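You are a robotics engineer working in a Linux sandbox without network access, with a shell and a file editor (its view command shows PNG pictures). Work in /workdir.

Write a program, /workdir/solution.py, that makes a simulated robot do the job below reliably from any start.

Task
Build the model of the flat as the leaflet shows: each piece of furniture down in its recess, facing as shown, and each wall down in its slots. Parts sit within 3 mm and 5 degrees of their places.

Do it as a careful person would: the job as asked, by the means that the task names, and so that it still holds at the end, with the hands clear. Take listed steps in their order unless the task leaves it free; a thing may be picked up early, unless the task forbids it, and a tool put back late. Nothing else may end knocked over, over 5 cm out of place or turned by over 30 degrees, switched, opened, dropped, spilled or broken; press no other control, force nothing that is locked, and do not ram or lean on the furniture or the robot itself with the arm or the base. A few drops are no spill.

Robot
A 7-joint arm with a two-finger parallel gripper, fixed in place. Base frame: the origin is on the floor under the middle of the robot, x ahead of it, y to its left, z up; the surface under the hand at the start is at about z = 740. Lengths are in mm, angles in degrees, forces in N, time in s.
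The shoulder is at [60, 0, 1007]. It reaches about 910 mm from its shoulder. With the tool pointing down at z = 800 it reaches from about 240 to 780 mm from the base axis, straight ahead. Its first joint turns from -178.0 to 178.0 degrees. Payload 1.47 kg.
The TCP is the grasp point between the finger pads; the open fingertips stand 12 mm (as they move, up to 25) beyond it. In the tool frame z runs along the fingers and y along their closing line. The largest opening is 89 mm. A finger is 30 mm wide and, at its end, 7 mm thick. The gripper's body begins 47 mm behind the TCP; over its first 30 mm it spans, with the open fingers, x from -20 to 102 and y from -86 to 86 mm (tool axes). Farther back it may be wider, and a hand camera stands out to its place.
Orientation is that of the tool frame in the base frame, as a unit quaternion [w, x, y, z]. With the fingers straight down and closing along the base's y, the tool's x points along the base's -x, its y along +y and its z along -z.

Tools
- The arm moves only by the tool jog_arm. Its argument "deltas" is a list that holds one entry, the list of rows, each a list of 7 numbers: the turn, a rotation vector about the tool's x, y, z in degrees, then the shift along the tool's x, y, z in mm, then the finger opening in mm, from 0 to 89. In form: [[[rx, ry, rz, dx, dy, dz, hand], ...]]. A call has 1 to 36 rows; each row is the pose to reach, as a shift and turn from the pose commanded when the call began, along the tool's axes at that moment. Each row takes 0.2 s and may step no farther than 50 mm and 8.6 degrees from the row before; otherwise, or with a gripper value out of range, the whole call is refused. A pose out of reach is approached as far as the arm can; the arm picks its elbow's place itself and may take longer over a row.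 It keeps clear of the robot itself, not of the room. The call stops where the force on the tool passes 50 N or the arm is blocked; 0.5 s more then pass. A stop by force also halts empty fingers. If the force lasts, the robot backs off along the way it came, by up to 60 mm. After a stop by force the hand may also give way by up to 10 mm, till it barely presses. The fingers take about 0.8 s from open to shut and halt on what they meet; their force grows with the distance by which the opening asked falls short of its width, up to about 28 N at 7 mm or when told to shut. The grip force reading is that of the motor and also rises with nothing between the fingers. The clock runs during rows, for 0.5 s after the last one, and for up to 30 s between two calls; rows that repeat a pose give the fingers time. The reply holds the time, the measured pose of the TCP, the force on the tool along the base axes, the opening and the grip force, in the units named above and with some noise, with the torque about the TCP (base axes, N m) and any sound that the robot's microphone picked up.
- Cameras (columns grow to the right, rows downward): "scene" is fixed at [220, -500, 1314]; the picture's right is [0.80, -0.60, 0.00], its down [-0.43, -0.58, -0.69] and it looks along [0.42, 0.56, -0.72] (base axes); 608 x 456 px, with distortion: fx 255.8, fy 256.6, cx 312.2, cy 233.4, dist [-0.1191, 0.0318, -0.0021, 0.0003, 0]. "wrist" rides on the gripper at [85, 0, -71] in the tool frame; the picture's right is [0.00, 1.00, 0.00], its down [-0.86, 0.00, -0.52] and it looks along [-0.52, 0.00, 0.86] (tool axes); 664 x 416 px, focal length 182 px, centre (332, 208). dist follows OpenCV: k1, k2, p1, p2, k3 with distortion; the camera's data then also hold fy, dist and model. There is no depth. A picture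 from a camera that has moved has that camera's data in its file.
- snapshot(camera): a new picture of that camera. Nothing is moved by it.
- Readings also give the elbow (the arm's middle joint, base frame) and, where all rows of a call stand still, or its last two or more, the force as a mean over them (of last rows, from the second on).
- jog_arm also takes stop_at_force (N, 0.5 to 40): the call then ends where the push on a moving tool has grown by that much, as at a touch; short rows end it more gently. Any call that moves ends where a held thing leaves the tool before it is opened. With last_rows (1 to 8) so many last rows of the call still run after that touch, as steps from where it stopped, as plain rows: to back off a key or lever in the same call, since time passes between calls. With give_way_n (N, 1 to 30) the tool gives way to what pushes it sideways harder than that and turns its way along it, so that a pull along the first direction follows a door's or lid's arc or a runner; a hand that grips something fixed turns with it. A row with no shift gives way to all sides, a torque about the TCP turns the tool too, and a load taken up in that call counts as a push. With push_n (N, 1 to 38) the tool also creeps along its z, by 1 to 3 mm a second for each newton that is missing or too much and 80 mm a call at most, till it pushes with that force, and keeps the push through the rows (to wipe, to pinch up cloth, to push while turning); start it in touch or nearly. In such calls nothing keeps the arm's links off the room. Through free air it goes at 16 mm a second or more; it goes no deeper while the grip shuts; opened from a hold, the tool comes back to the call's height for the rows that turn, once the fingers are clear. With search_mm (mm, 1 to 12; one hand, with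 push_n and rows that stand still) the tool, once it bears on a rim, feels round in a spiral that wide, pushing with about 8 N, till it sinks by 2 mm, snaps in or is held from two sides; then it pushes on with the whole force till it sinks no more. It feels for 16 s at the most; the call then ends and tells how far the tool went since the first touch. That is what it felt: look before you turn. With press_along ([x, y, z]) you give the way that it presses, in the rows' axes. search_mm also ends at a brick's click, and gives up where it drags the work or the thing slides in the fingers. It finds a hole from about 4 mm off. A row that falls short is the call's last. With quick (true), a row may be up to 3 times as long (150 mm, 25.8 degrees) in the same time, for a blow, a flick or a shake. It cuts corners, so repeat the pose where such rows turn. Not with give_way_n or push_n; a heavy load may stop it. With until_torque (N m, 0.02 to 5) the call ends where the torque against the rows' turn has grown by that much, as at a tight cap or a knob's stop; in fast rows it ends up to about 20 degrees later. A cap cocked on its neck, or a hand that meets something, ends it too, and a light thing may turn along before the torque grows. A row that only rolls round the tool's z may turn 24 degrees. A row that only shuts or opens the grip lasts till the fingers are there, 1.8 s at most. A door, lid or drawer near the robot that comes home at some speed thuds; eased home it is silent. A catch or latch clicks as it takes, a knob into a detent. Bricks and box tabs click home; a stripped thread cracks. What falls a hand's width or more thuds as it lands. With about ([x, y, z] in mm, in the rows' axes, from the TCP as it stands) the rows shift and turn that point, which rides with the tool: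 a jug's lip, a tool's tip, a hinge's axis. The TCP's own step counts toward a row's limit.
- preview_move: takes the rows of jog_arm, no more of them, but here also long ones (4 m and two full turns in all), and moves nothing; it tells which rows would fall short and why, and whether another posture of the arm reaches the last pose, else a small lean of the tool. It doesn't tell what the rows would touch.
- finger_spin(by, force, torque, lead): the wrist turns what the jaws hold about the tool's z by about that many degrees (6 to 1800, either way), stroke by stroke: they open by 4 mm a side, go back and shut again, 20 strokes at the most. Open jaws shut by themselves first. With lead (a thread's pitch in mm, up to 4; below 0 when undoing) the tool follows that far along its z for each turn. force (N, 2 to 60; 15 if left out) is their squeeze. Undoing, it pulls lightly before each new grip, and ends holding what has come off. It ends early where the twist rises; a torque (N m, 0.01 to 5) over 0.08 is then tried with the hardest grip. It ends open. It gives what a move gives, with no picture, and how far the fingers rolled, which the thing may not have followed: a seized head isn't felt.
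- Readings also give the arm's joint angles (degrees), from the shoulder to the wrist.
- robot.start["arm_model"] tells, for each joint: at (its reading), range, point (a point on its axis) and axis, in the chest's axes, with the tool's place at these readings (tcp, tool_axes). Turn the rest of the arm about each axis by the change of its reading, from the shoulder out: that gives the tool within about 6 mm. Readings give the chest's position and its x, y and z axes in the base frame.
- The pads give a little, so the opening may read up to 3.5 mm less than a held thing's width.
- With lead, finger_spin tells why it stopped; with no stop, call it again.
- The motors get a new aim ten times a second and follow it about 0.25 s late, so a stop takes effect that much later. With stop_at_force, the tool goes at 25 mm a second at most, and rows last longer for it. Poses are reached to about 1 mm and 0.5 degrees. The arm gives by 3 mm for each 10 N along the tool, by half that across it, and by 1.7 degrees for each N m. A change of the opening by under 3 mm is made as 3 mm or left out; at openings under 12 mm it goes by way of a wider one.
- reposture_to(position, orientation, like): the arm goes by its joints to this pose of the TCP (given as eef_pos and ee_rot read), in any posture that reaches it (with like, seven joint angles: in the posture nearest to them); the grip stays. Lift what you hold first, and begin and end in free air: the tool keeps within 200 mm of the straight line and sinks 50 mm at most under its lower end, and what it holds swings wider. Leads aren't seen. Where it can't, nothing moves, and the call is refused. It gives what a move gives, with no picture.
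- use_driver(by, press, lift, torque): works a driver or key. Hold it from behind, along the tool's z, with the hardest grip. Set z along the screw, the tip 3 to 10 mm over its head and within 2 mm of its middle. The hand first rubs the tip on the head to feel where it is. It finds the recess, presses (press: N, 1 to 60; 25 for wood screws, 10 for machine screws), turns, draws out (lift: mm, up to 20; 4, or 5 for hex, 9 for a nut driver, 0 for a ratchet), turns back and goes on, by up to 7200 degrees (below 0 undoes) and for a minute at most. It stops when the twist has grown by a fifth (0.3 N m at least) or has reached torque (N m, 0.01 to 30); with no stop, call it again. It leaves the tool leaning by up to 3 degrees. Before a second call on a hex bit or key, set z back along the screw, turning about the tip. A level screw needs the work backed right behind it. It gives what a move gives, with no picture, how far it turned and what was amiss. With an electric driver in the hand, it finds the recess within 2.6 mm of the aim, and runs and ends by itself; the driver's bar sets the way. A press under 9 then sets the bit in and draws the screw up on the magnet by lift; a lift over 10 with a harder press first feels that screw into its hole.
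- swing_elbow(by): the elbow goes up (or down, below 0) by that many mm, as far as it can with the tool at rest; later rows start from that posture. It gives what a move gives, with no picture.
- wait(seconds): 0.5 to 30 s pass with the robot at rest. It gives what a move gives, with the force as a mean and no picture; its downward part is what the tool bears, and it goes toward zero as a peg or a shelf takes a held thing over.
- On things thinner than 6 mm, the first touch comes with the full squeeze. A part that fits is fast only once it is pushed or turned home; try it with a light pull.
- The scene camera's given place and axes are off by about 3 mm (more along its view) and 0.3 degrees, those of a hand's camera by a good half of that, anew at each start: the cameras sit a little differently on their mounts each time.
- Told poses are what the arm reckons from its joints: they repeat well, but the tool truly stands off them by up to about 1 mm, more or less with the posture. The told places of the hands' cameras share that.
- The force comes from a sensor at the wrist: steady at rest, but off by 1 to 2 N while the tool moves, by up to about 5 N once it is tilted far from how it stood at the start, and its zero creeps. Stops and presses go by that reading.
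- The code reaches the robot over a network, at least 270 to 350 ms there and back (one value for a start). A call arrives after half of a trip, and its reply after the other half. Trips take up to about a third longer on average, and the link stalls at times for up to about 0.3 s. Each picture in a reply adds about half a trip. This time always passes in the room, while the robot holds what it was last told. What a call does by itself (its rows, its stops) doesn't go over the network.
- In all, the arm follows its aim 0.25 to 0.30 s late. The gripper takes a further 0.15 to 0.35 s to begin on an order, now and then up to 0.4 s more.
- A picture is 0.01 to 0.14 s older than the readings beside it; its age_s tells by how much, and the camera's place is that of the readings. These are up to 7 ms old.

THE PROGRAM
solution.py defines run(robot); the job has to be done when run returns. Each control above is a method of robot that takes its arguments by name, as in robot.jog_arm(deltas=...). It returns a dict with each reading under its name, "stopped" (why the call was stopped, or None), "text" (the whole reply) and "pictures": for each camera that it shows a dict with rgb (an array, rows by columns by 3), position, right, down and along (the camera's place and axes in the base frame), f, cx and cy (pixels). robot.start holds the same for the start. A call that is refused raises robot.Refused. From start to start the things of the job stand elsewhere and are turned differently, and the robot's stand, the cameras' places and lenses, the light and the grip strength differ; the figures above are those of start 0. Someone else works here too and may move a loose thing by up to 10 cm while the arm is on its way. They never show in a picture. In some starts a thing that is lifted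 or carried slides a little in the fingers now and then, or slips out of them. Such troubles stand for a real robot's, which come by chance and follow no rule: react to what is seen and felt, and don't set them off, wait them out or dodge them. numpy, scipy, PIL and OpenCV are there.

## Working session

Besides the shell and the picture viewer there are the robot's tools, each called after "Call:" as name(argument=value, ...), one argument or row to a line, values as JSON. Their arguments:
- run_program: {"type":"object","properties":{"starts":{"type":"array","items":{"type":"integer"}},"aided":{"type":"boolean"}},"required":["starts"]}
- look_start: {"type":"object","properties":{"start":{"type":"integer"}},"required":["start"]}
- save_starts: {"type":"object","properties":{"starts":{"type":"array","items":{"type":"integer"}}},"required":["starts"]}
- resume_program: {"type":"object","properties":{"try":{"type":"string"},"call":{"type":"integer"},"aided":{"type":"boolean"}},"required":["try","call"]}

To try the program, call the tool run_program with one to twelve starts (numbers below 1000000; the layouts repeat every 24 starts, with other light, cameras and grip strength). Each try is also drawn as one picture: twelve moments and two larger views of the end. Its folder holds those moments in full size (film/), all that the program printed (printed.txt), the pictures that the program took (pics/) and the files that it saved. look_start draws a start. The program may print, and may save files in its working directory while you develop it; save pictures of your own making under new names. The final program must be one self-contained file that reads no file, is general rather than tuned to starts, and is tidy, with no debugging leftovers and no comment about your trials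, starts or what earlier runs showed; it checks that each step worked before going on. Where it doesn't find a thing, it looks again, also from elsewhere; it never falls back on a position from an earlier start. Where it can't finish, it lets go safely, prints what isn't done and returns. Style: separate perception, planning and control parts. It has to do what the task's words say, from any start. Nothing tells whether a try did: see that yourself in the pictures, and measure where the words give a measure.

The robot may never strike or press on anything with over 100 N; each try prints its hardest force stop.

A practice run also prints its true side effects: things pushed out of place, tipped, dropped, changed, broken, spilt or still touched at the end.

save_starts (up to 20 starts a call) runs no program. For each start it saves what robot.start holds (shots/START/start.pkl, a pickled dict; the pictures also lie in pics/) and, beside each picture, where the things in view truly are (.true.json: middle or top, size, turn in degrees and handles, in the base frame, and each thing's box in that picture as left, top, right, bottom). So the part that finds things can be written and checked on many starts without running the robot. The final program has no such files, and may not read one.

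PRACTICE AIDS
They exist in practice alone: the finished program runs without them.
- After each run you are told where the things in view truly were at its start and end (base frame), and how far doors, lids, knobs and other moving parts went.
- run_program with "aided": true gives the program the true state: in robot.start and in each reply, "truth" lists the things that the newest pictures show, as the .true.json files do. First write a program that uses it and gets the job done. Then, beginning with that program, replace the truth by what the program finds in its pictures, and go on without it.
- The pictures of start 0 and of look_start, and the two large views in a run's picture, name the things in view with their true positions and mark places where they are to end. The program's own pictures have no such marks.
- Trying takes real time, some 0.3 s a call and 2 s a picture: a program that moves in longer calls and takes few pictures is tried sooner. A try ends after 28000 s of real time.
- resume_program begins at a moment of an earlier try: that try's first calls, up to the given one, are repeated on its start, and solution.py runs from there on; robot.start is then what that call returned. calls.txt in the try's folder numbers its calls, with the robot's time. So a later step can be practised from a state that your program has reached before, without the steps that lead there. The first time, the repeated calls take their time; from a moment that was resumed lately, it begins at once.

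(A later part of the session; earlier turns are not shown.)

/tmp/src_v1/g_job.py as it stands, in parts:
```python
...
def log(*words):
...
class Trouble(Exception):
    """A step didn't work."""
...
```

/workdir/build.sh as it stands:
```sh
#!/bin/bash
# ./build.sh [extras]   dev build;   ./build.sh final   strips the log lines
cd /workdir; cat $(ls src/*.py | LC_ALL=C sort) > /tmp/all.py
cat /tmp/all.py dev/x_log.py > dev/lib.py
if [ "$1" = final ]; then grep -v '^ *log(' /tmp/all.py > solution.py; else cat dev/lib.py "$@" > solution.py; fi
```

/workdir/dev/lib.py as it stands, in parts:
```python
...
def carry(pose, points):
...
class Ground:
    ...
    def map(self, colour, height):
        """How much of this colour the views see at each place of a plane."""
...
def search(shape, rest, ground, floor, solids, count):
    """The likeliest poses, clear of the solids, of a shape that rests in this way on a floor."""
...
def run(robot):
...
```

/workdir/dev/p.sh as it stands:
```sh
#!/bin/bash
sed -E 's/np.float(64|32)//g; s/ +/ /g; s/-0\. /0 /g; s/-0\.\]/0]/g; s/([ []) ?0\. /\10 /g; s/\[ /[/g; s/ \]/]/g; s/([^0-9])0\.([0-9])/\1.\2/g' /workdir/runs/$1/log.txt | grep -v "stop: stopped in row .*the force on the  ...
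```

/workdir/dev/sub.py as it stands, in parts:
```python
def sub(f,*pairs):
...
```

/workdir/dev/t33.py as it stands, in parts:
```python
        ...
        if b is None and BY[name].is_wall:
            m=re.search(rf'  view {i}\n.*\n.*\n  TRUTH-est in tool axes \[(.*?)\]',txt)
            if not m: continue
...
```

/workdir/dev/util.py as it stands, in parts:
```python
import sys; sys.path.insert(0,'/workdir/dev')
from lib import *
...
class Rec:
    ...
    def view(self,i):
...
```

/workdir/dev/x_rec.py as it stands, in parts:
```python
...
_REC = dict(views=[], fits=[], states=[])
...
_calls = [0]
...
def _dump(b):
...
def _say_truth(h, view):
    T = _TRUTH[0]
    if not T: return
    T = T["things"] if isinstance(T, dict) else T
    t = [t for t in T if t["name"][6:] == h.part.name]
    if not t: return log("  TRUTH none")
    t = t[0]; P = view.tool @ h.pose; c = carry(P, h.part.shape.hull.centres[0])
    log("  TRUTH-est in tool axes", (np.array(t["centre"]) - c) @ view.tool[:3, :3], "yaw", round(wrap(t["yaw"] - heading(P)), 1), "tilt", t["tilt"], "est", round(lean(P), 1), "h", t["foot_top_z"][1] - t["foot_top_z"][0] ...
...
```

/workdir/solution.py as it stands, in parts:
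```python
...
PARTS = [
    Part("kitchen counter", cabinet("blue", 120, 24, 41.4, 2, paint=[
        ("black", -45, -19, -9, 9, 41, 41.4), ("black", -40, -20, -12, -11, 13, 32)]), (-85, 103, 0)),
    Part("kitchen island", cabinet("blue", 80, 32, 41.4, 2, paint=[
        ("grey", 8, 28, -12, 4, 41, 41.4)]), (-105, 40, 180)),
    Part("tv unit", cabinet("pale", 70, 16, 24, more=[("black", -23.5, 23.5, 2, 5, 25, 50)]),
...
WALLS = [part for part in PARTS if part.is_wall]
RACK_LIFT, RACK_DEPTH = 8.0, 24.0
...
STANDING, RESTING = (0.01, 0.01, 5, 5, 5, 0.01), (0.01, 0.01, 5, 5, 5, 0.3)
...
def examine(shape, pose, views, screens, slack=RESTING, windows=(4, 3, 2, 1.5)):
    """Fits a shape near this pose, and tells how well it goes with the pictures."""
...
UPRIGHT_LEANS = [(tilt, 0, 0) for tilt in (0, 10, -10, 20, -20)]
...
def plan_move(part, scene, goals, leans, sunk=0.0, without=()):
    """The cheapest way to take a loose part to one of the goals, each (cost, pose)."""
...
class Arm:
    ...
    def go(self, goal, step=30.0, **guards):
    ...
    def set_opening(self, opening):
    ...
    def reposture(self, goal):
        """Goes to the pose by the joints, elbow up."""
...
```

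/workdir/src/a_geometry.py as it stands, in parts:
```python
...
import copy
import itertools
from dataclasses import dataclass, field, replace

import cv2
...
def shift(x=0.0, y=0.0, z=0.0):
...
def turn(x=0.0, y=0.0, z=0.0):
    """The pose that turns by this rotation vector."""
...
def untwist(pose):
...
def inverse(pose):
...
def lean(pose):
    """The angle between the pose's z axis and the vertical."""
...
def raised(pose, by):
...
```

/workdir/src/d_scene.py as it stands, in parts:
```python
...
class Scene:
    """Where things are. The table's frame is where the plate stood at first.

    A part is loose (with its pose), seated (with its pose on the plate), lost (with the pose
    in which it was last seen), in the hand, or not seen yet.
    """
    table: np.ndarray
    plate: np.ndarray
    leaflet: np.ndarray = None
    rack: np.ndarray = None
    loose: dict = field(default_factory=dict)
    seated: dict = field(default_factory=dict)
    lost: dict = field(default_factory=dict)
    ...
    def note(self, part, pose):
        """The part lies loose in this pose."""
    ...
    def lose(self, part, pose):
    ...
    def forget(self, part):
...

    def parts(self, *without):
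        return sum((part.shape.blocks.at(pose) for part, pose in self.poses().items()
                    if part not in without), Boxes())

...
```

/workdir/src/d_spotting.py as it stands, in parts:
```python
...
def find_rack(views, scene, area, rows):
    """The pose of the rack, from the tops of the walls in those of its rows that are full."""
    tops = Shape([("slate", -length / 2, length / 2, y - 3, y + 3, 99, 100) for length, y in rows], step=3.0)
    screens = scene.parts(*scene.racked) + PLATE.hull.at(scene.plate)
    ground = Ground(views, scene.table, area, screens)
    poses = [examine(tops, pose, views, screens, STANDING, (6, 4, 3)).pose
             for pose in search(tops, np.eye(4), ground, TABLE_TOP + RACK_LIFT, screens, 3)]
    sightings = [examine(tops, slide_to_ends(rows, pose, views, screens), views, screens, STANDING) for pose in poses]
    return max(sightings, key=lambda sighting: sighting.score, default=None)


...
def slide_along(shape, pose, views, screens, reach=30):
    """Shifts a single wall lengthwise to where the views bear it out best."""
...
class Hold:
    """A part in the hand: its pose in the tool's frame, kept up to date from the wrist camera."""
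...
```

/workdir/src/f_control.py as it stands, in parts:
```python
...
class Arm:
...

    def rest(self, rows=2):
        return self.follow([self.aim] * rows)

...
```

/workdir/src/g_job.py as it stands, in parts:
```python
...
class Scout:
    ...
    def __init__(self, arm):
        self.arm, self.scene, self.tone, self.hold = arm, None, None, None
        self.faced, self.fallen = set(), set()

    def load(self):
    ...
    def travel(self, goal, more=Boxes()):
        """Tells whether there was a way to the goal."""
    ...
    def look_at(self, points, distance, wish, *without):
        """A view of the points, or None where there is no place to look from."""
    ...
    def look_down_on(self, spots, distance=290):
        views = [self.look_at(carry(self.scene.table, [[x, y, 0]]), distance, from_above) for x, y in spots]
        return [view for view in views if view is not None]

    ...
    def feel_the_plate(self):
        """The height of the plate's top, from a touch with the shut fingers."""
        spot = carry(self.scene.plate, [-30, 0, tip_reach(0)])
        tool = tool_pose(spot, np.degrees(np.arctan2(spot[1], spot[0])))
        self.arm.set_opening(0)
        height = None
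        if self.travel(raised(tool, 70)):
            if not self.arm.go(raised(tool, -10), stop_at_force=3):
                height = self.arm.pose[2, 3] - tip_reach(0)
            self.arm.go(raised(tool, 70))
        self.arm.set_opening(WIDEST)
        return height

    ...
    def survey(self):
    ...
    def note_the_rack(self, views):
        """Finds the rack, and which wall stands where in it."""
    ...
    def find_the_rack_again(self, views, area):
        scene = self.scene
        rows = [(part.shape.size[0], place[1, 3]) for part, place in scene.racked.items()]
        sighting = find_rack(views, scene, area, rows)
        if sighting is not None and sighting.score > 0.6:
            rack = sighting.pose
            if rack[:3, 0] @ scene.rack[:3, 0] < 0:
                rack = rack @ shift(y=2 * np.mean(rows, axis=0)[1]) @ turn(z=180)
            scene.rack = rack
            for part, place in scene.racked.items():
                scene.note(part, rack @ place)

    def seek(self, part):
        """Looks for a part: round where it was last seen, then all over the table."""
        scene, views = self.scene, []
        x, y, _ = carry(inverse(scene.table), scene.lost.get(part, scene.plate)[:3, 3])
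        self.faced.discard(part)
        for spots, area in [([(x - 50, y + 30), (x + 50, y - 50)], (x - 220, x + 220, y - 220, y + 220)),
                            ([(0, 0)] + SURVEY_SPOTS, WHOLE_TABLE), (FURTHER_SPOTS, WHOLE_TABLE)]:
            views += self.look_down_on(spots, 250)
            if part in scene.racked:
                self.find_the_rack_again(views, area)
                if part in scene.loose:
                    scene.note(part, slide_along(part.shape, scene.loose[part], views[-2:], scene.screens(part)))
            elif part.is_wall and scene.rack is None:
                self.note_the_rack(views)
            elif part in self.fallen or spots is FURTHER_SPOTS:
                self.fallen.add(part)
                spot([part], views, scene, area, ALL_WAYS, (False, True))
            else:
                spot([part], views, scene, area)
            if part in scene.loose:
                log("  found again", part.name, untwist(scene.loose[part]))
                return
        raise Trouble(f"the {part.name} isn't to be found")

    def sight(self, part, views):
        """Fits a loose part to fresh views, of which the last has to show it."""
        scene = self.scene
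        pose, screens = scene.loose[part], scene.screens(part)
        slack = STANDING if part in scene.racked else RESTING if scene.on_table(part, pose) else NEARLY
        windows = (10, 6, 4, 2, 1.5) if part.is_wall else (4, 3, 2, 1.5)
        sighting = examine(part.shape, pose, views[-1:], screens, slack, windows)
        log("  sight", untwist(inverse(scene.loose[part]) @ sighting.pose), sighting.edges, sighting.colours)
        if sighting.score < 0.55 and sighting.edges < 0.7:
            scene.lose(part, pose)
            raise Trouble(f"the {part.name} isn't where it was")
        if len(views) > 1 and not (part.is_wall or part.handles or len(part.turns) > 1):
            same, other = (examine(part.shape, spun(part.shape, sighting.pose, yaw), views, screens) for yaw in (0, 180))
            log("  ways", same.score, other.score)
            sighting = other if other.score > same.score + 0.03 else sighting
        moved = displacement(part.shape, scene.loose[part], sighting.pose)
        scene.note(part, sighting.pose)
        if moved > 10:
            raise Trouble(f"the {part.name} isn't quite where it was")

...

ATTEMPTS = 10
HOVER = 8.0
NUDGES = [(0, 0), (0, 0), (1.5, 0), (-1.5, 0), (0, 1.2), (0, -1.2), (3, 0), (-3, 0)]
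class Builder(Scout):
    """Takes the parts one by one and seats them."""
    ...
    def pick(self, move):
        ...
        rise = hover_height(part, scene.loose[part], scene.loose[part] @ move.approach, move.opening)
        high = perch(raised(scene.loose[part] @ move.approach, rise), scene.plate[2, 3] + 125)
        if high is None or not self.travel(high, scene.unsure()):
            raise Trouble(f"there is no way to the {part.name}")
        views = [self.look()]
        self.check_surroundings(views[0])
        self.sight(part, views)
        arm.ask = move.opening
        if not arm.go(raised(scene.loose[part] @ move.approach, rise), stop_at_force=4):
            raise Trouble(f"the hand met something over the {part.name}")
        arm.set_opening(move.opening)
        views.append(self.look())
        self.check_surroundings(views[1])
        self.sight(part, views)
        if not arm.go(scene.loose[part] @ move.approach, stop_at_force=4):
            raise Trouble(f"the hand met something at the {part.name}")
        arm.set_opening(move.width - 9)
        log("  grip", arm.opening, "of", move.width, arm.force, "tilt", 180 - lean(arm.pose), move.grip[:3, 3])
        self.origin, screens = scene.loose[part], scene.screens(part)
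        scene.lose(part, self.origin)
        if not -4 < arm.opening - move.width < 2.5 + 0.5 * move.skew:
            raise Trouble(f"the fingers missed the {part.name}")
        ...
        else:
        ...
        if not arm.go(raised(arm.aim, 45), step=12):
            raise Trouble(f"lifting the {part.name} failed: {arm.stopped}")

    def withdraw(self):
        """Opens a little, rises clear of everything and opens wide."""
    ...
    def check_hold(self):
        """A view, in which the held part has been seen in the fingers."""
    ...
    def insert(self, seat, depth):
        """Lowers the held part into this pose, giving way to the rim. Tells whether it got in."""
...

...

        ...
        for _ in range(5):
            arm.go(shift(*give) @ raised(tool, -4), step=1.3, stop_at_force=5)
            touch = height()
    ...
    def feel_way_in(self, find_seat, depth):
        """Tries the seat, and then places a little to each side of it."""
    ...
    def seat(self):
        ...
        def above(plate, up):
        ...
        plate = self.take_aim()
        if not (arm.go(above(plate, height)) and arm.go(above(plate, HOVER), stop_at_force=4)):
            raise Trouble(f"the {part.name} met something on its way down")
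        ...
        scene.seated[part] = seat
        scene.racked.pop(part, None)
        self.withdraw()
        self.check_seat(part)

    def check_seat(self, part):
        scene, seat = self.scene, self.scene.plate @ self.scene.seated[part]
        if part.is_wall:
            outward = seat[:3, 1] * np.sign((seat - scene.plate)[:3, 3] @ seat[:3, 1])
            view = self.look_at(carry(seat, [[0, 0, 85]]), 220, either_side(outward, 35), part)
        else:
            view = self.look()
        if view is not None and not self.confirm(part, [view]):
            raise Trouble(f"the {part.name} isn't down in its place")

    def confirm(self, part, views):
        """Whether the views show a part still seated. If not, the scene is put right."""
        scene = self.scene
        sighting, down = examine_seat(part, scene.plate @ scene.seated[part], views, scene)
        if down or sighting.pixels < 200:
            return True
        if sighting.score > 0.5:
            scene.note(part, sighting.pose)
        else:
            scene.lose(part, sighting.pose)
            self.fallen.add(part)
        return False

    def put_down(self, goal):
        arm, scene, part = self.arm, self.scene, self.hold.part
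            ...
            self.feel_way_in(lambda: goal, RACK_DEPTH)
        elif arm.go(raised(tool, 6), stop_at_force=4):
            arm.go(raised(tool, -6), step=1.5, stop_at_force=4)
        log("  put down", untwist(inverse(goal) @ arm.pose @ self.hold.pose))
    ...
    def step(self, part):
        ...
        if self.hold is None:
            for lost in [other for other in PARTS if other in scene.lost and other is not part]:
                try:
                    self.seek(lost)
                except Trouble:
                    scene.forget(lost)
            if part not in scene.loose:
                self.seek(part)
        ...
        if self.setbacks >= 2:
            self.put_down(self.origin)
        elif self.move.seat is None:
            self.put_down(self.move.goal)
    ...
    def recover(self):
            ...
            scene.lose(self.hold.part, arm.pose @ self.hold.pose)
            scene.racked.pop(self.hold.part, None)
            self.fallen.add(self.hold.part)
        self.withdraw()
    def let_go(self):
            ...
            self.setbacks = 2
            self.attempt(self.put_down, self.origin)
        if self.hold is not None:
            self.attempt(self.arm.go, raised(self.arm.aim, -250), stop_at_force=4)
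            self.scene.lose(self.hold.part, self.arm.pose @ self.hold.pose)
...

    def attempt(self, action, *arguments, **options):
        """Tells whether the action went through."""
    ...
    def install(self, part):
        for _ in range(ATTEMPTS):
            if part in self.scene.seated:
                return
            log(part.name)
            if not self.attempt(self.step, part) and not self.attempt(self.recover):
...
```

```bash
cd /workdir; cat > /tmp/e.py <<'E'
import sys; sys.path.insert(0,'dev')
from sub import sub
f='src/g_job.py'
sub(f,'''        rows = [(part.shape.size[0], place[1, 3]) for part, place in scene.racked.items()]
        sighting = find_rack(views, scene, area, rows)
''','''        rows = [(part.shape.size[0], scene.racked[part][1, 3]) for part in scene.in_rack()]
        sighting = find_rack(views, scene, area, rows) if rows else None
''',
'''            scene.rack = rack
            for part, place in scene.racked.items():
                scene.note(part, rack @ place)
''','''            for part in scene.in_rack():
                (scene.note if part in scene.loose else scene.lose)(part, rack @ scene.racked[part])
            scene.rack = rack

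    def find_in_rack(self, part, views):
        """Tells whether a wall stands in its row of the rack."""
        scene, screens = self.scene, self.scene.screens(part)
        pose = slide_along(part.shape, scene.rack @ scene.racked[part], views, screens)
        sighting = examine(part.shape, pose, views, screens, STANDING)
        log("  in rack", untwist(inverse(scene.rack @ scene.racked[part]) @ sighting.pose), sighting.edges, sighting.colours)
        if sighting.edges > 0.55 and sighting.colours > 0.7:
            scene.note(part, sighting.pose)
        return part in scene.loose
''',
'''            if part in scene.racked:
                self.find_the_rack_again(views, area)
                if part in scene.loose:
                    scene.note(part, slide_along(part.shape, scene.loose[part], views[-2:], scene.screens(part)))
            elif part.is_wall and scene.rack is None:
                self.note_the_rack(views)
''','''            if part.is_wall and scene.rack is None:
                self.note_the_rack(views)
            elif part.is_wall:
                if not self.find_in_rack(part, views):
                    self.find_the_rack_again(views, area)
                    self.find_in_rack(part, views)
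''',
"STANDING if part in scene.racked else","STANDING if part in scene.in_rack() else",
'''        scene.lose(part, self.origin)
        if not -4''','''        if part in scene.in_rack():
            scene.racked[part] = inverse(scene.rack) @ self.origin
        scene.lose(part, self.origin)
        if not -4''',
'''            raise Trouble(f"lifting the {part.name} failed: {arm.stopped}")
''','''            raise Trouble(f"lifting the {part.name} failed: {arm.stopped}")
        self.check_hold()
''',
"        scene.racked.pop(part, None)\n        self.withdraw()","        self.withdraw()",
'''        if part in scene.racked:
            self.feel_way_in(lambda: goal, RACK_DEPTH)
        elif arm.go(raised(tool, 6), stop_at_force=4):''','''        if arm.go(raised(tool, 6), stop_at_force=4):''',
'''        self.withdraw()
        if part.is_wall:
            scene.lose(part, goal)
''','''        self.withdraw()

    def put_in_rack(self):
        """Lowers the held wall into its row, however it hangs, and lets it settle between the pads."""
        arm, scene, part = self.arm, self.scene, self.hold.part
        place = scene.rack @ scene.racked[part]
        tool, height = place @ inverse(self.hold.pose), 70
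        if not self.travel(raised(tool, height)):
            raise Trouble("there is no way to the rack")
        for across in (0, 1.2, -1.2, 2.4, -2.4, 0):
            arm.go(raised(tool @ shift(y=across), height + 3), step=3)
            arm.go(raised(tool @ shift(y=across), -3), step=4, stop_at_force=4)
            height = (arm.pose - tool)[2, 3]
            log("  rack", across, round(height, 1), arm.force)
            if height < RACK_DEPTH - 4:
                break
        arm.set_opening(self.move.width + 6)
        self.hold = None
        scene.lose(part, place)
        self.withdraw()

    def put_back(self):
        if self.hold.part.is_wall:
            self.put_in_rack()
        else:
            self.put_down(self.origin)
''',
'''            for lost in [other for other in PARTS if other in scene.lost and other is not part]:
                try:
                    self.seek(lost)
                except Trouble:
                    scene.forget(lost)
''','''            for other in [other for other in scene.lost if other is not part and not self.searches[other]]:
                self.attempt(self.seek, other)
''',
"            self.put_down(self.origin)\n        elif self.move.seat","            self.put_back()\n        elif self.move.seat",
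'''            scene.racked.pop(self.hold.part, None)
''','',
"self.attempt(self.put_down, self.origin)","self.attempt(self.put_back)",
"        self.faced, self.fallen = set(), set()\n","        self.faced, self.fallen, self.searches = set(), set(), Counter()\n",
"        self.faced.discard(part)\n","        self.faced.discard(part)\n        self.searches[part] += 1\n",
'''untwist(scene.loose[part]))
                return
''','''untwist(scene.loose[part]))
                del self.searches[part]
                return
''',
"            if part in self.scene.seated:\n                return\n","            if part in self.scene.seated or self.searches[part] >= SEARCHES:\n                break\n",
"ATTEMPTS = 10\n","ATTEMPTS, SEARCHES = 12, 3\n",
)
sub('src/a_geometry.py',"import itertools\n","import itertools\nfrom collections import Counter\n")
sub('src/d_scene.py','''    def parts(self, *without):''','''    def in_rack(self):
        """The walls that stand in their rows, or did when they were last seen."""
        known = {**self.loose, **self.lost}
        return [part for part, place in self.racked.items()
                if part in known and abs((inverse(self.rack @ place) @ known[part])[1:3, 3]).max() < 4
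                and lean(known[part]) < 2]

    def parts(self, *without):''',
'''    in which it was last seen), in the hand, or not seen yet.''','''    in which it was last seen), in the hand, or not seen yet. Each wall has its place in the rack.''')
sub('src/d_spotting.py',"scene.parts(*scene.racked)","scene.parts(*scene.in_rack())")
E
python3 /tmp/e.py; cat > dev/x_cyc.py <<'E'

# ---- experiment: take walls out of the rack and put them back
_grips = grips
_CENTRE = [False]
def grips(part, pose, leans, sunk):
    g = _grips(part, pose, leans, sunk)
    return [m for m in g if abs(m.grip[0, 3]) < 1] if _CENTRE[0] else g
def _cycle(self, part):
    scene = self.scene
    if part not in scene.loose: self.seek(part)
    move = plan_move(part, scene, [(0, scene.loose[part])], UPRIGHT_LEANS, part.depth)
    if move is None: raise Trouble("no move")
    self.pick(move)
    self.arm.go(raised(self.arm.aim, 60)); self.arm.reposture(turn(z=-4) @ self.arm.aim)
    self.check_hold()
    self.put_in_rack()
    self.seek(part)
def _build(self):
    self.survey()
    for k in range(7):
        for part in WALLS:
            if self.searches[part] or _time.time() - _T0 > 1500: continue
            _CENTRE[0] = k % 2 == 1
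            log(part.name, k)
            if self.hold is None: _REC["states"].append((_calls[0], part.name, _dump(self)))
            if not self.attempt(_cycle, self, part):
                self.attempt(self.recover)
                if self.hold is not None: self.attempt(self.put_in_rack)
                if part not in self.scene.loose: self.attempt(self.seek, part)
Builder.build = _build
_upd3 = Hold.update
def _upd4(self, view, screens):
    p = self.pose; _upd3(self, view, screens); self.pose = p; return True
Hold.update = _upd4
_say0 = _say_truth
E
python3 - <<'E'
import sys; sys.path.insert(0,'/workdir/dev')
from sub import sub
sub('/workdir/dev/x_rec.py','''    t = t[0]; P''','''    t = t[0]; _REC.setdefault("truth", {})[view.index] = t; P''')
E
./build.sh dev/x_rec.py dev/x_cyc.py; python3 -c "import ast;ast.parse(open('solution.py').read())"
```

```text
(no output)
```

Call:
run_program(
  starts=[9,17],
  aided=true,
)

```text
start 9: the program crashed; ended at 147 s after 71 calls; force stops 0; side effects: none; picture: runs/022_start9/film.png
truly, at the start (base frame, mm): model sofa middle [459.0, -404.0, 757.0], turned -11.0 degrees; model coffee table middle [388.0, -496.0, 751.0], turned -120.0 degrees; model tv unit middle [564.0, -518.0, 765.0], turned -39.0 degrees; model bed middle [567.0, -359.0, 760.0], turned -100.0 degrees; model bathtub middle [544.0, -286.0, 754.0], turned 166.0 degrees; model washstand middle [819.0, -303.0, 760.0], turned -149.0 degrees; model desk middle [543.0, -432.0, 765.0], turned 17.0 degrees; model kitchen island middle [749.0, -105.0, 761.0], turned 93.0 degrees; model kitchen counter middle [806.0, -405.0, 761.0], turned 29.0 degrees; model larder middle [674.0, -350.0, 783.0], turned 124.0 degrees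; model wardrobe middle [456.0, -490.0, 781.0], turned -34.0 degrees; model long inner wall middle [658.0, 229.0, 798.0], turned 18.0 degrees; model short inner wall middle [670.0, 191.0, 798.0], turned 18.0 degrees; model entrance wall middle [632.0, 305.0, 798.0], turned 18.0 degrees; model side wall middle [645.0, 267.0, 798.0], turned 18.0 degrees; model back wall middle [607.0, 381.0, 798.0], turned 18.0 degrees
truly, at the end (base frame, mm): model sofa middle [459.0, -404.0, 757.0], turned -11.0 degrees; model coffee table middle [388.0, -496.0, 751.0], turned -120.0 degrees; model tv unit middle [564.0, -518.0, 765.0], turned -39.0 degrees; model bed middle [567.0, -359.0, 760.0], turned -100.0 degrees; model bathtub middle [544.0, -286.0, 754.0], turned 166.0 degrees; model washstand middle [819.0, -303.0, 760.0], turned -149.0 degrees; model desk middle [543.0, -432.0, 765.0], turned 17.0 degrees; model kitchen island middle [749.0, -105.0, 761.0], turned 93.0 degrees; model kitchen counter middle [806.0, -405.0, 761.0], turned 29.0 degrees; model larder middle [674.0, -350.0, 783.0], turned 124.0 degrees; model wardrobe middle [456.0, -490.0, 781.0], turned -34.0 degrees; model long inner wall middle [658.0, 229.0, 798.0], turned 18.0 degrees; model short inner wall middle [670.0, 191.0, 798.0], turned 18.0 degrees; model entrance wall middle [632.0, 305.0, 798.0], turned 18.0 degrees; model side wall middle [645.0, 267.0, 798.0], turned 18.0 degrees; model back wall middle [607.0, 381.0, 798.0], turned 18.0 degrees
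Traceback (most recent call last):
  File "solution.py", line 2271, in run
    _run(_Counting(robot))
    ~~~~^^^^^^^^^^^^^^^^^^
  File "solution.py", line 2183, in run
    builder.build()
    ~~~~~~~~~~~~~^^
  File "solution.py", line 2301, in _build
    if not self.attempt(_cycle, self, part):
           ~~~~~~~~~~~~^^^^^^^^^^^^^^^^^^^^
  File "solution.py", line 2145, in attempt
    action(*arguments, **options)
    ~~~~~~^^^^^^^^^^^^^^^^^^^^^^^
  File "solution.py", line 2292, in _cycle
    self.seek(part)
    ~~~~~~~~~^^^^^^
  File "solution.py", line 1826, in seek
    if not self.find_in_rack(part, views):
           ~~~~~~~~~~~~~~~~~^^^^^^^^^^^^^
  File "solution.py", line 1807, in find_in_rack
    pose = slide_along(part.shape, scene.rack @ scene.racked[part], views, screens)
  File "solution.py", line 1042, in slide_along
    return max((pose @ shift(x=offset) for offset in sorted(range(-reach, reach + 1), key=abs)),
  File "solution.py", line 1043, in <lambda>
    key=lambda trial: tally(shape, trial, views, screens))
                      ~~~~~^^^^^^^^^^^^^^^^^^^^^^^^^^^^^^
  File "solution.py", line 571, in tally
    weights = np.concatenate([find_edges(view, shape, pose, screens, 1)[3] for view in views])
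ValueError: need at least one array to concatenate

start 17: the program crashed; ended at 153 s after 71 calls; force stops 1, the hardest at 50 N; side effects: none; picture: runs/022_start17/film.png
truly, at the start (base frame, mm): model sofa middle [729.0, 167.0, 757.0], turned 126.0 degrees; model coffee table middle [583.0, 417.0, 751.0], turned -7.0 degrees; model tv unit middle [700.0, -69.0, 765.0], turned 104.0 degrees; model bed middle [536.0, 20.0, 760.0], turned -89.0 degrees; model bathtub middle [891.0, 155.0, 754.0], turned -97.0 degrees; model washstand middle [781.0, 60.0, 760.0], turned 72.0 degrees; model desk middle [610.0, -110.0, 765.0], turned -98.0 degrees; model kitchen island middle [591.0, 203.0, 761.0], turned 41.0 degrees; model kitchen counter middle [661.0, 336.0, 761.0], turned 136.0 degrees; model larder middle [756.0, 255.0, 783.0], turned 93.0 degrees; model wardrobe middle [710.0, 32.0, 781.0], turned -53.0 degrees; model long inner wall middle [244.0, 559.0, 798.0], turned 56.0 degrees; model short inner wall middle [277.0, 537.0, 798.0], turned 56.0 degrees; model entrance wall middle [178.0, 604.0, 798.0], turned 56.0 degrees; model side wall middle [211.0, 582.0, 798.0], turned 56.0 degrees; model back wall middle [112.0, 649.0, 798.0], turned 56.0 degrees
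truly, at the end (base frame, mm): model sofa middle [729.0, 167.0, 757.0], turned 126.0 degrees; model coffee table middle [583.0, 417.0, 751.0], turned -7.0 degrees; model tv unit middle [700.0, -69.0, 765.0], turned 104.0 degrees; model bed middle [536.0, 20.0, 760.0], turned -89.0 degrees; model bathtub middle [891.0, 155.0, 754.0], turned -97.0 degrees; model washstand middle [781.0, 60.0, 760.0], turned 72.0 degrees; model desk middle [610.0, -110.0, 765.0], turned -98.0 degrees; model kitchen island middle [591.0, 203.0, 761.0], turned 41.0 degrees; model kitchen counter middle [661.0, 336.0, 761.0], turned 136.0 degrees; model larder middle [756.0, 255.0, 783.0], turned 93.0 degrees; model wardrobe middle [710.0, 32.0, 781.0], turned -53.0 degrees; model long inner wall middle [244.0, 559.0, 798.0], turned 56.0 degrees; model short inner wall middle [277.0, 537.0, 798.0], turned 56.0 degrees; model entrance wall middle [178.0, 604.0, 798.0], turned 56.0 degrees; model side wall middle [211.0, 582.0, 798.0], turned 56.0 degrees; model back wall middle [112.0, 649.0, 798.0], turned 56.0 degrees
Traceback (most recent call last):
  File "solution.py", line 2271, in run
    _run(_Counting(robot))
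    ~~~~^^^^^^^^^^^^^^^^^^
  File "solution.py", line 2183, in run
    builder.build()
    ~~~~~~~~~~~~~^^
  File "solution.py", line 2301, in _build
    if not self.attempt(_cycle, self, part):
           ~~~~~~~~~~~~^^^^^^^^^^^^^^^^^^^^
  File "solution.py", line 2145, in attempt
    action(*arguments, **options)
    ~~~~~~^^^^^^^^^^^^^^^^^^^^^^^
  File "solution.py", line 2292, in _cycle
    self.seek(part)
    ~~~~~~~~~^^^^^^
  File "solution.py", line 1826, in seek
    if not self.find_in_rack(part, views):
           ~~~~~~~~~~~~~~~~~^^^^^^^^^^^^^
  File "solution.py", line 1807, in find_in_rack
    pose = slide_along(part.shape, scene.rack @ scene.racked[part], views, screens)
  File "solution.py", line 1042, in slide_along
    return max((pose @ shift(x=offset) for offset in sorted(range(-reach, reach + 1), key=abs)),
  File "solution.py", line 1043, in <lambda>
    key=lambda trial: tally(shape, trial, views, screens))
                      ~~~~~^^^^^^^^^^^^^^^^^^^^^^^^^^^^^^
  File "solution.py", line 571, in tally
    weights = np.concatenate([find_edges(view, shape, pose, screens, 1)[3] for view in views])
ValueError: need at least one array to concatenate
```

```bash
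cd /workdir; for s in 9 17; do dev/p.sh 022_start$s | sed -n '/^long inner/,/Traceback/p' | grep -v view; grep "stop:" runs/022_start$s/log.txt | cut -c1-200; tail -12 runs/022_start$s/calls.txt | cut -c1-100; done
```

```text
long inner wall 0
 sight [0 0. -.02 -.52 -1.07 0] .99 .97
 sight [0 0 .05 -.16 .08 0] .98 .98
 grip 6.1 of 6.0 [.41 -.21 .43] tilt .23 [24. 0 104.6]
 parallax z 747.84
 hold ref 43
 TRUTH-est in tool axes [-.11 -.3 -.16] yaw -.4 tilt 0 est .0 h 100.0
 hold 43 of 43
 TRUTH-est in tool axes [.01 -.17 .3] yaw -.4 tilt 0 est .0 h 100.0
 hold 43 of 43
 TRUTH-est in tool axes [-.44 -.06 -.19] yaw .3 tilt 0 est .1 h 100.0
 rack 0 .0 [.3 -.2 .5]
Traceback (most recent call last):
60 127.4 s reposture_to
61 128.5 s jog_arm
62 128.8 s snapshot
63 130.7 s jog_arm
64 131.8 s reposture_to
65 133.5 s jog_arm
66 134.7 s jog_arm
67 139.2 s jog_arm
68 140.7 s jog_arm
69 142.6 s jog_arm
70 144.5 s jog_arm
71 146.7 s jog_arm
long inner wall 0
 sight [0 0 -.11 -.9 -.7 0] 1.0 .94
 sight [0 0. .03 .04 -.36 0] 1.0 .93
 grip 6.0 of 6.0 [.2 -.09 -.08] tilt .23 [24. 0 104.6]
 parallax z 748.18
 hold ref 43
 TRUTH-est in tool axes [-.8 .6 .18] yaw .4 tilt 0 est .1 h 100.0
 hold 43 of 43
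 TRUTH-est in tool axes [-1.07 .39 .19] yaw .4 tilt 0 est .1 h 100.0
 hold 43 of 43
 TRUTH-est in tool axes [-1.14 .81 .4] yaw .3 tilt 0 est .1 h 101.0
 rack 0 .9 [.1 -.6 1.]
Traceback (most recent call last):
60 133.0 s reposture_to
61 134.1 s jog_arm
62 134.5 s snapshot
63 136.5 s jog_arm
64 137.7 s reposture_to
65 139.4 s jog_arm
66 140.8 s jog_arm
67 145.3 s jog_arm
68 146.9 s jog_arm
69 148.8 s jog_arm
70 150.5 s jog_arm
71 153.0 s jog_arm
```

```bash
cd /workdir; grep -n "" runs/022_start17/log.txt | cut -c1-170 | head -24; cat runs/022_start17/calls.txt | awk '{printf "%s:%s:%s ", $1,$2,substr($4,1,4)}' | cut -c1-1200; echo; cat runs/022_start17/printed.txt | head; ls runs/022_start17
```

```text
1:  view 0
2:  view 1
3:  view 2
4:  view 3
5:  view 4
6:    stop: stopped in row 3: the force on the tool passed its limit at 50 N (the readings are from after the stop); the c [ 0.2 -0.8  0.5]
7:mount [-0.02  0.09 -0.19  0.66  0.38 -1.14] 5 felt 767.6 plate [-45.02 402.16 331.61 767.45] leaflet [  1.88 -51.92 227.87]
8:  view 5
9:  view 6
10:  view 7
11:  view 8
12:  view 9
13:  view 10
14:  view 11
15:  view 12
16:  view 13
17:walls [('long ', 180.0, 60.0), ('short', 180.0, 100.0), ('side ', 180.0, 20.0), ('entra', 180.0, -20.0), ('balco', 180.0, -60.0), ('back ', 180.0, -100.0)]
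18:   spot [(' table', 0.93, np.float64(0.92), 1536), ('ounter', 0.86, np.float64(0.88), 8068), ('larder', 0.8, np.float64(0.86), 5354), ('island', 0.88, np.float64(0.75)
19:   spot [('hstand', 0.77, np.float64(0.84), 1634), ('sofa', 0.73, np.float64(0.87), 5601), ('bed', 0.73, np.float64(0.84), 6264), ('desk', 0.88, np.float64(0.68), 1690
20:   spot []
21:missing []
22:long inner wall 0
23:  view 14
24:  sight [-0.    0.   -0.11 -0.9  -0.7   0.  ] 1.0 0.94
1:0.3:snap 2:5.5:repo 3:6.8:jog_ 4:7.2:snap 5:9.6:repo 6:11.5:jog_ 7:11.8:snap 8:14.6:repo 9:15.7:jog_ 10:16.1:snap 11:20.4:repo 12:21.5:jog_ 13:21.9:snap 14:24.8:repo 15:25.9:jog_ 16:26.2:snap 17:32.5:jog_ 18:34.2:jog_ 19:38.2:jog_ 20:39.9:jog_ 21:42.5:jog_ 22:44.4:repo 23:45.5:jog_ 24:45.9:snap 25:48.2:repo 26:49.3:jog_ 27:49.7:snap 28:52.3:repo 29:54.2:jog_ 30:54.6:snap 31:56.4:repo 32:57.5:jog_ 33:57.9:snap 34:60.5:repo 35:62.5:jog_ 36:62.8:snap 37:65.6:repo 38:66.7:jog_ 39:67.1:snap 40:68.9:repo 41:70.8:jog_ 42:71.2:snap 43:77.2:repo 44:78.3:jog_ 45:78.6:snap 46:83.5:repo 47:84.7:jog_ 48:85.0:snap 49:118.0:repo 50:119.1:jog_ 51:119.5:snap 52:121.8:jog_ 53:122.1:snap 54:124.7:jog_ 55:126.8:jog_ 56:127.1:snap 57:129.3:jog_ 58:129.6:snap 59:131.7:jog_ 60:133.0:repo 61:134.1:jog_ 62:134.5:snap 63:136.5:jog_ 64:137.7:repo 65:139.4:jog_ 66:140.8:jog_ 67:145.3:jog_ 68:146.9:jog_ 69:148.8:jog_ 70:150.5:jog_ 71:153.0:jog_ 

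Traceback (most recent call last):
  File "solution.py", line 2271, in run
    _run(_Counting(robot))
    ~~~~^^^^^^^^^^^^^^^^^^
  File "solution.py", line 2183, in run
    builder.build()
calls.txt
film
film.png
log.txt
pics
printed.txt
rec.pkl
solution.py
```

```bash
cd /workdir; cat > /tmp/e.py <<'E'
import sys; sys.path.insert(0,'dev')
from sub import sub
f='src/g_job.py'
sub(f,'''        views = [self.look_at(carry(self.scene.table, [[x, y, 0]]), distance, from_above) for x, y in spots]
''','''        """Views of these places on the table, or of what stands there."""
        views = [self.look_at(carry(self.scene.table, [[x, y, 0]]), distance, from_above)
                 or self.look_at(carry(self.scene.table, [[x, y, 95]]), distance - 70, from_above) for x, y in spots]
''',
'''            if not self.arm.go(raised(tool, -10), stop_at_force=3):
''','''            if self.arm.lower(raised(tool, 12)) and not self.arm.lower(raised(tool, -12), 1.5, 3):
''',
"arm.go(raised(scene.loose[part] @ move.approach, rise), stop_at_force=4)","arm.lower(raised(scene.loose[part] @ move.approach, rise))",
"arm.go(scene.loose[part] @ move.approach, stop_at_force=4)","arm.lower(scene.loose[part] @ move.approach)",
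"arm.go(shift(*give) @ raised(tool, -4), step=1.3, stop_at_force=5)","arm.lower(shift(*give) @ raised(tool, -4), 1.3, 5)",
"arm.go(above(plate, HOVER), stop_at_force=4)","arm.lower(above(plate, HOVER))",
"arm.go(raised(tool, 6), stop_at_force=4)","arm.lower(raised(tool, 6))",
"arm.go(raised(tool, -6), step=1.5, stop_at_force=4)","arm.lower(raised(tool, -6), 1.5)",
"arm.go(raised(tool @ shift(y=across), -3), step=4, stop_at_force=4)","arm.lower(raised(tool @ shift(y=across), -3), 3)",
"self.attempt(self.arm.go, raised(self.arm.aim, -250), stop_at_force=4)","self.attempt(self.arm.lower, raised(self.arm.aim, -250))",
"    def attempt(self, action, *arguments, **options):","    def attempt(self, action, *arguments):",
"action(*arguments, **options)","action(*arguments)",
'''            if part.is_wall and scene.rack is None:
''','''            if not views:
                continue
            if part.is_wall and scene.rack is None:
''')
sub('src/f_control.py','''    def rest(self''','''    def lower(self, goal, step=5.0, force=4):
        """Goes gently, and stops at a touch."""
        return self.go(goal, step, stop_at_force=force)

    def rest(self''')
E
python3 /tmp/e.py; grep -n "stop_at_force" src/*.py; ./build.sh dev/x_rec.py dev/x_cyc.py
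```

```text
src/f_control.py:57:        return self.go(goal, step, stop_at_force=force)
```

Call:
run_program(
  starts=[9,17],
  aided=true,
)

```text
start 9: the program ran to its end; ended at 1427 s after 850 calls; force stops 0; side effects: none; picture: runs/023_start9/film.png
truly, at the start (base frame, mm): model sofa middle [459.0, -404.0, 757.0], turned -11.0 degrees; model coffee table middle [388.0, -496.0, 751.0], turned -120.0 degrees; model tv unit middle [564.0, -518.0, 765.0], turned -39.0 degrees; model bed middle [567.0, -359.0, 760.0], turned -100.0 degrees; model bathtub middle [544.0, -286.0, 754.0], turned 166.0 degrees; model washstand middle [819.0, -303.0, 760.0], turned -149.0 degrees; model desk middle [543.0, -432.0, 765.0], turned 17.0 degrees; model kitchen island middle [749.0, -105.0, 761.0], turned 93.0 degrees; model kitchen counter middle [806.0, -405.0, 761.0], turned 29.0 degrees; model larder middle [674.0, -350.0, 783.0], turned 124.0 degrees; model wardrobe middle [456.0, -490.0, 781.0], turned -34.0 degrees; model long inner wall middle [658.0, 229.0, 798.0], turned 18.0 degrees; model short inner wall middle [670.0, 191.0, 798.0], turned 18.0 degrees; model entrance wall middle [632.0, 305.0, 798.0], turned 18.0 degrees; model side wall middle [645.0, 267.0, 798.0], turned 18.0 degrees; model back wall middle [607.0, 381.0, 798.0], turned 18.0 degrees
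truly, at the end (base frame, mm): model sofa middle [459.0, -404.0, 757.0], turned -11.0 degrees; model coffee table middle [388.0, -496.0, 751.0], turned -120.0 degrees; model tv unit middle [564.0, -518.0, 765.0], turned -39.0 degrees; model bed middle [567.0, -359.0, 760.0], turned -100.0 degrees; model bathtub middle [544.0, -286.0, 754.0], turned 166.0 degrees; model washstand middle [819.0, -303.0, 760.0], turned -149.0 degrees; model desk middle [543.0, -432.0, 765.0], turned 17.0 degrees; model kitchen island middle [749.0, -105.0, 761.0], turned 93.0 degrees; model kitchen counter middle [806.0, -405.0, 761.0], turned 29.0 degrees; model larder middle [674.0, -350.0, 783.0], turned 124.0 degrees; model wardrobe middle [456.0, -490.0, 781.0], turned -34.0 degrees; model long inner wall middle [660.0, 230.0, 798.0], turned 18.0 degrees; model short inner wall middle [672.0, 195.0, 798.0], turned 18.0 degrees; model entrance wall middle [641.0, 304.0, 798.0], turned 18.0 degrees; model side wall middle [647.0, 268.0, 798.0], turned 18.0 degrees; model back wall middle [610.0, 381.0, 798.0], turned 18.0 degrees
not seated: ['kitchen counter', 'kitchen island', 'tv unit', 'coffee table', 'sofa', 'desk', 'washstand', 'bathtub', 'bed', 'wardrobe', 'larder', 'long inner wall', 'short inner wall', 'side wall', 'entrance wall', 'balcony wall', 'back wall']

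start 17: the program ran to its end; ended at 1464 s after 833 calls; force stops 0; side effects: none; picture: runs/023_start17/film.png
truly, at the start (base frame, mm): model sofa middle [729.0, 167.0, 757.0], turned 126.0 degrees; model coffee table middle [583.0, 417.0, 751.0], turned -7.0 degrees; model tv unit middle [700.0, -69.0, 765.0], turned 104.0 degrees; model bed middle [536.0, 20.0, 760.0], turned -89.0 degrees; model bathtub middle [891.0, 155.0, 754.0], turned -97.0 degrees; model washstand middle [781.0, 60.0, 760.0], turned 72.0 degrees; model desk middle [610.0, -110.0, 765.0], turned -98.0 degrees; model kitchen island middle [591.0, 203.0, 761.0], turned 41.0 degrees; model kitchen counter middle [661.0, 336.0, 761.0], turned 136.0 degrees; model larder middle [756.0, 255.0, 783.0], turned 93.0 degrees; model wardrobe middle [710.0, 32.0, 781.0], turned -53.0 degrees; model long inner wall middle [244.0, 559.0, 798.0], turned 56.0 degrees; model short inner wall middle [277.0, 537.0, 798.0], turned 56.0 degrees; model entrance wall middle [178.0, 604.0, 798.0], turned 56.0 degrees; model side wall middle [211.0, 582.0, 798.0], turned 56.0 degrees; model back wall middle [112.0, 649.0, 798.0], turned 56.0 degrees
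truly, at the end (base frame, mm): model sofa middle [729.0, 167.0, 757.0], turned 126.0 degrees; model coffee table middle [583.0, 417.0, 751.0], turned -7.0 degrees; model tv unit middle [700.0, -69.0, 765.0], turned 104.0 degrees; model bed middle [536.0, 20.0, 760.0], turned -89.0 degrees; model bathtub middle [891.0, 155.0, 754.0], turned -97.0 degrees; model washstand middle [781.0, 60.0, 760.0], turned 72.0 degrees; model desk middle [610.0, -110.0, 765.0], turned -98.0 degrees; model kitchen island middle [591.0, 203.0, 761.0], turned 41.0 degrees; model kitchen counter middle [661.0, 336.0, 761.0], turned 136.0 degrees; model larder middle [756.0, 255.0, 783.0], turned 93.0 degrees; model wardrobe middle [710.0, 32.0, 781.0], turned -53.0 degrees; model long inner wall middle [248.0, 558.0, 798.0], turned 56.0 degrees; model short inner wall middle [274.0, 540.0, 798.0], turned 56.0 degrees; model entrance wall middle [182.0, 611.0, 798.0], turned 56.0 degrees; model side wall middle [211.0, 583.0, 798.0], turned 56.0 degrees; model back wall middle [112.0, 649.0, 798.0], turned 56.0 degrees
not seated: ['kitchen counter', 'kitchen island', 'tv unit', 'coffee table', 'sofa', 'desk', 'washstand', 'bathtub', 'bed', 'wardrobe', 'larder', 'long inner wall', 'short inner wall', 'side wall', 'entrance wall', 'balcony wall', 'back wall']
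```

```bash
cd /workdir; cat > /tmp/a.py <<'E'
import re,sys,subprocess
for r in sys.argv[1:]:
    L=subprocess.run(['dev/p.sh',r],capture_output=True,text=True).stdout.split('\n')
    cyc=[];cur=None
    for l in L:
        if re.match(r'^[a-z ]+wall \d',l): cur=[l]; cyc.append(cur)
        elif cur is not None: cur.append(l)
    print(r,len(cyc))
    for c in cyc:
        t='\n'.join(c)
        tr=[list(map(float,m.split())) for m in re.findall(r'tool axes \[(.*?)\]',t)]
        tilt=re.findall(r'yaw \S+ tilt (\d+)',t)
        odd=any(abs(x[2])>1.5 or abs(x[0])>2.5 for x in tr) or 'TROUBLE' in t or 'SLID' in t or any(int(x) for x in tilt)
        if odd:
            print('--',c[0],re.findall(r'tilt \S+ \[(\S+)',t))
            for l in c[1:]:
                if re.search('SLID|TROUBLE|stop|rack|hold \d|TRUTH',l): print('   ',l.replace('TRUTH-est in tool axes','T')[:95])
E
python3 /tmp/a.py 023_start9 023_start17 2>&1 | head -150
```

```text
/tmp/a.py:17: SyntaxWarning: invalid escape sequence '\d'
  if re.search('SLID|TROUBLE|stop|rack|hold \d|TRUTH',l): print('   ',l.replace('TRUTH-est in tool axes','T')[:95])
023_start9 24
-- entrance wall 0 ['24.']
     T [.74 -.04 -.14] yaw -.3 tilt 0 est .1 h 100.0
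     stop: stopped in row 5: the held thing left the tool; the commanded pose is now the measured o
    TROUBLE the part slipped out of the fingers
     in rack [0 0 .86 5.37 -1.28 0] .26 .38
     in rack [0 0 .76 5.49 -.87 0] .27 .38
     in rack [0 0 .61 7.88 -1.06 0] .32 .46
     in rack [0 0 .71 6.46 -1.35 0] .35 .47
     in rack [0 0 -.14 7.5 -1.85 0] .37 .59
     in rack [0 0 -.15 7.68 -1.79 0] .36 .59
    TROUBLE the entrance wall isn't to be found
-- long inner wall 2 ['24.']
     T [.27 -.25 -.09] yaw -.3 tilt 0 est .0 h 100.0
     hold 43 of 43
     T [.35 -.29 -.72] yaw -.3 tilt 0 est .0 h 101.0
     hold 43 of 43
     T [1.2 -.25 1.77] yaw -.3 tilt 2 est .2 h 107.0
     rack 0 1.1 [.5 .3 0]
     in rack [0 0. -.03 -.06 -.37 0] .91 .96
-- short inner wall 3 ['0']
     T [.58 -.39 -.08] yaw -.3 tilt 0 est .1 h 100.0
     hold 58 of 58
     T [.55 -.22 .34] yaw -.4 tilt 0 est .1 h 100.0
     hold 58 of 58
     T [.72 -.47 -.18] yaw .4 tilt 0 est .0 h 100.0
     rack 0 .1 [-.1 0 1.]
     in rack [0 0 -.03 -31.14 -1.16 0] .35 .29
     in rack [0 0 .12 -27.75 -1.61 0] .28 .3
     in rack [0 0. -.65 -.95 -.69 0] .4 .65
     in rack [0 0. -.58 -1.76 -.33 0] .38 .65
     in rack [0 0 -2.03 -1.19 1.65 0] .45 .76
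     in rack [0 0 -2.28 -1.09 1.04 0] .44 .74
    TROUBLE the short inner wall isn't to be found
     in rack [0 0 .32 -6.36 -1.23 0] .46 .4
     in rack [0 0 .3 -5.88 -1.48 0] .42 .4
     in rack [0 0 -1.08 -.8 -.85 0] .39 .6
     in rack [0 0 .67 -.96 .33 0] .42 .63
     in rack [0 0. -1.62 -.88 1.16 0] .44 .73
     in rack [0 0. -2.1 -.93 .46 0] .44 .7
    TROUBLE the short inner wall isn't to be found
023_start17 25
-- entrance wall 0 ['24.']
     T [-.87 .69 -.09] yaw .1 tilt 0 est .1 h 100.0
     stop: stopped in row 5: the held thing left the tool; the commanded pose is now the measured o
    TROUBLE the part slipped out of the fingers
     in rack [0 0 .23 4.7 .36 0] .8 .89
-- short inner wall 1 ['0']
     T [-.16 .64 -.07] yaw .5 tilt 0 est .3 h 100.0
     hold 58 of 58
     T [-.96 .22 -.14] yaw .5 tilt 0 est .3 h 100.0
     hold 58 of 58
     T [-.56 .21 -.26] yaw .2 tilt 0 est .2 h 101.0
     rack 0 .3 [.2 .5 .9]
     in rack [0 0 .27 -3.89 .11 0] .36 .44
     in rack [0 0. .28 -.79 -.78 0] .31 .45
     in rack [0 0. .39 .63 1.86 0] .48 .61
     in rack [0 0 .39 -.28 1.77 0] .48 .61
     in rack [0 0 .38 -.24 1.78 0] .44 .62
     in rack [0 0. .4 -.22 1.86 0] .45 .62
    TROUBLE the short inner wall isn't to be found
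     in rack [0 0. .62 -.59 .39 0] .33 .39
     in rack [0 0. .66 -.58 .38 0] .34 .39
     in rack [0 0 .18 -.13 1.97 0] .48 .63
     in rack [0 0 .19 -.26 1.82 0] .49 .63
     in rack [0 0 .17 -.26 1.82 0] .46 .64
     in rack [0 0 .32 -.02 2.03 0] .45 .64
    TROUBLE the short inner wall isn't to be found
-- side wall 1 ['0']
     T [-.84 .18 -.07] yaw .5 tilt 0 est .1 h 100.0
     hold 46 of 46
     T [-1.26 .74 -.44] yaw .5 tilt 0 est .1 h 100.0
     hold 40 of 46
     T [-.83 -.27 5.63] yaw .1 tilt 2 est .4 h 101.0
     rack 0 6.1 [-.1 -.2 .7]
     in rack [0 0 -.01 -.7 .23 0] .92 .9
-- entrance wall 1 ['0']
     T [2.73 .94 -.05] yaw -.1 tilt 0 est .1 h 100.0
     hold 46 of 46
     T [2.51 .71 .17] yaw -.1 tilt 0 est .1 h 100.0
     hold 46 of 46
     T [3. -.13 -.36] yaw -.1 tilt 0 est .1 h 100.0
     rack 0 .2 [.1 .1 1.]
     in rack [0 0 -.08 3.85 .26 0] .76 .88
-- long inner wall 2 []
    TROUBLE the long inner wall isn't where it was
     in rack [0 0. .89 15.62 -2.11 0] .25 .39
     in rack [0 0. 0 -4.81 -.89 0] .83 .89
-- side wall 2 ['24.']
     T [-5.78 40.44 -.11] yaw .5 tilt 0 est .0 h 100.0
     hold 43 of 43
     T [-6.86 40.27 44.81] yaw .5 tilt 0 est .1 h 100.0
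     hold 43 of 43
     T [-18.41 -.82 105.01] yaw 4.1 tilt 0 est .3 h 100.0
     rack 0 -.1 [0 -.2 .4]
     in rack [0 0 -.03 .25 .72 0] .83 .82
-- entrance wall 2 ['24.']
     T [.19 40.26 -.11] yaw .2 tilt 0 est .0 h 100.0
     hold 38 of 38
     T [-.04 40.2 44.74] yaw .2 tilt 0 est .0 h 100.0
     hold 38 of 38
     T [-15.27 -.61 104.29] yaw 4.3 tilt 0 est .2 h 100.0
     rack 0 .1 [-.2 -.1 1.4]
     in rack [0 0 .09 -28.78 -.2 0] .67 .79
-- back wall 2 []
    TROUBLE the back wall isn't where it was
     in rack [0 0 .09 -2.17 1.06 0] .12 .12
     in rack [0 0 -.02 1.43 1.06 0] .14 .12
     in rack [0 0 .1 -22.37 1.11 0] .13 .12
     in rack [0 0 .04 -26.45 1.21 0] .13 .12
     in rack [0 0 -.28 .5 .5 0] .14 .17
     in rack [0 0 -.34 .59 .47 0] .14 .17
    TROUBLE the back wall isn't to be found
-- long inner wall 3 ['0']
     T [.81 44.36 -.1] yaw .6 tilt 6 est .0 h 100.0
     hold 46 of 46
     T [.71 44.89 44.54] yaw .6 tilt 6 est .0 h 100.0
     hold 44 of 46
     T [-9.05 3.6 104.32] yaw 4.4 tilt 6 est .1 h 100.0
     rack 0 7.8 [-.2 -.7 .4]
     in rack [0 0. .07 -.2 .01 0] .8 .91
-- side wall 3 ['0']
     T [-5.7 41.08 -.13] yaw .4 tilt 0 est .0 h 100.0
     hold 46 of 46
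     T [-5.62 40.81 44.72] yaw .4 tilt 0 est .1 h 100.0
     hold 46 of 46
     T [-18.09 -1.15 104.03] yaw 4.4 tilt 0 est .1 h 100.0
     rack 0 -.0 [-.3 -.6 1.9]
     in rack [0 0 .06 .95 .14 0] .85 .82
-- entrance wall 3 ['0']
     T [6.67 40.01 -.12] yaw .4 tilt 0 est .0 h 100.0
     hold 46 of 46
     T [6.69 40.1 45.34] yaw .4 tilt 0 est .1 h 100.0
     hold 46 of 46
     T [-8.4 -2.08 105.16] yaw 4.3 tilt 0 est .1 h 100.0
     rack 0 .3 [-.3 -.6 .9]
     in rack [0 0 0 5.97 .04 0] .7 .83
-- long inner wall 4 ['24.']
     T [.74 44.77 -.11] yaw .4 tilt 6 est .0 h 100.0
     hold 43 of 43
     T [.63 44.76 44.7] yaw .3 tilt 6 est .0 h 100.0
     hold 43 of 43
     T [-8.7 2.99 104.77] yaw 4.3 tilt 6 est .1 h 100.0
     rack 0 .2 [-.1 0 .7]
     in rack [0 0 .02 .11 .09 0] .83 .92
-- side wall 4 ['24.']
     T [-6.17 40.67 -.02] yaw .4 tilt 0 est .1 h 100.0
     hold 43 of 43
```

```bash
cd /workdir; dev/p.sh 023_start9 | grep -A14 "^entrance wall 0\|^short inner wall 3" | grep "view\|^[a-z]" | tr '\n' ' '; dev/p.sh 023_start9 | grep -A22 "^short inner wall 3" | grep "view\|^[a-z]" | tr '\n' ' '; echo; dev/p.sh 023_start17 | grep -A22 "^short inner wall 1\|^long inner wall 2" | grep "view\|^[a-z]" | tr '\n' ' '
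```

```text
entrance wall 0  view 35  view 36  view 37  view 38  view 39 short inner wall 3  view 147  view 148  view 149  view 150  view 151 short inner wall 3  view 147  view 148  view 149  view 150  view 151  view 152  view 153  view 154  view 155 
short inner wall 1  view 61  view 62  view 63  view 64  view 65  view 66  view 67  view 68  view 69 long inner wall 2  view 130  view 131  view 132 side wall 2  view 133  view 134  view 135  view 136  view 137 
```

```bash
cd /workdir; cat > dev/views.py <<'E'
import sys; sys.path.insert(0,'/workdir/dev')
from util import *
ims=[];R={}
for a in sys.argv[1:]:
    run,idx=a.split(':')
    r=R.setdefault(run,Rec(run))
    for i in idx.split(','):
        im=r.view(int(i)).rgb[:,:,::-1].copy(); cv2.putText(im,i,(4,16),0,.6,(0,0,255),2); ims.append(im)
c=2 if len(ims)<=4 else 3
while len(ims)%c: ims.append(ims[0]*0)
cv2.imwrite('/tmp/a.png',np.vstack([np.hstack(ims[k:k+c]) for k in range(0,len(ims),c)]))
E
python3 dev/views.py 023_start9:38,39,152 023_start17:66,67,130
```

```text
(no output)
```

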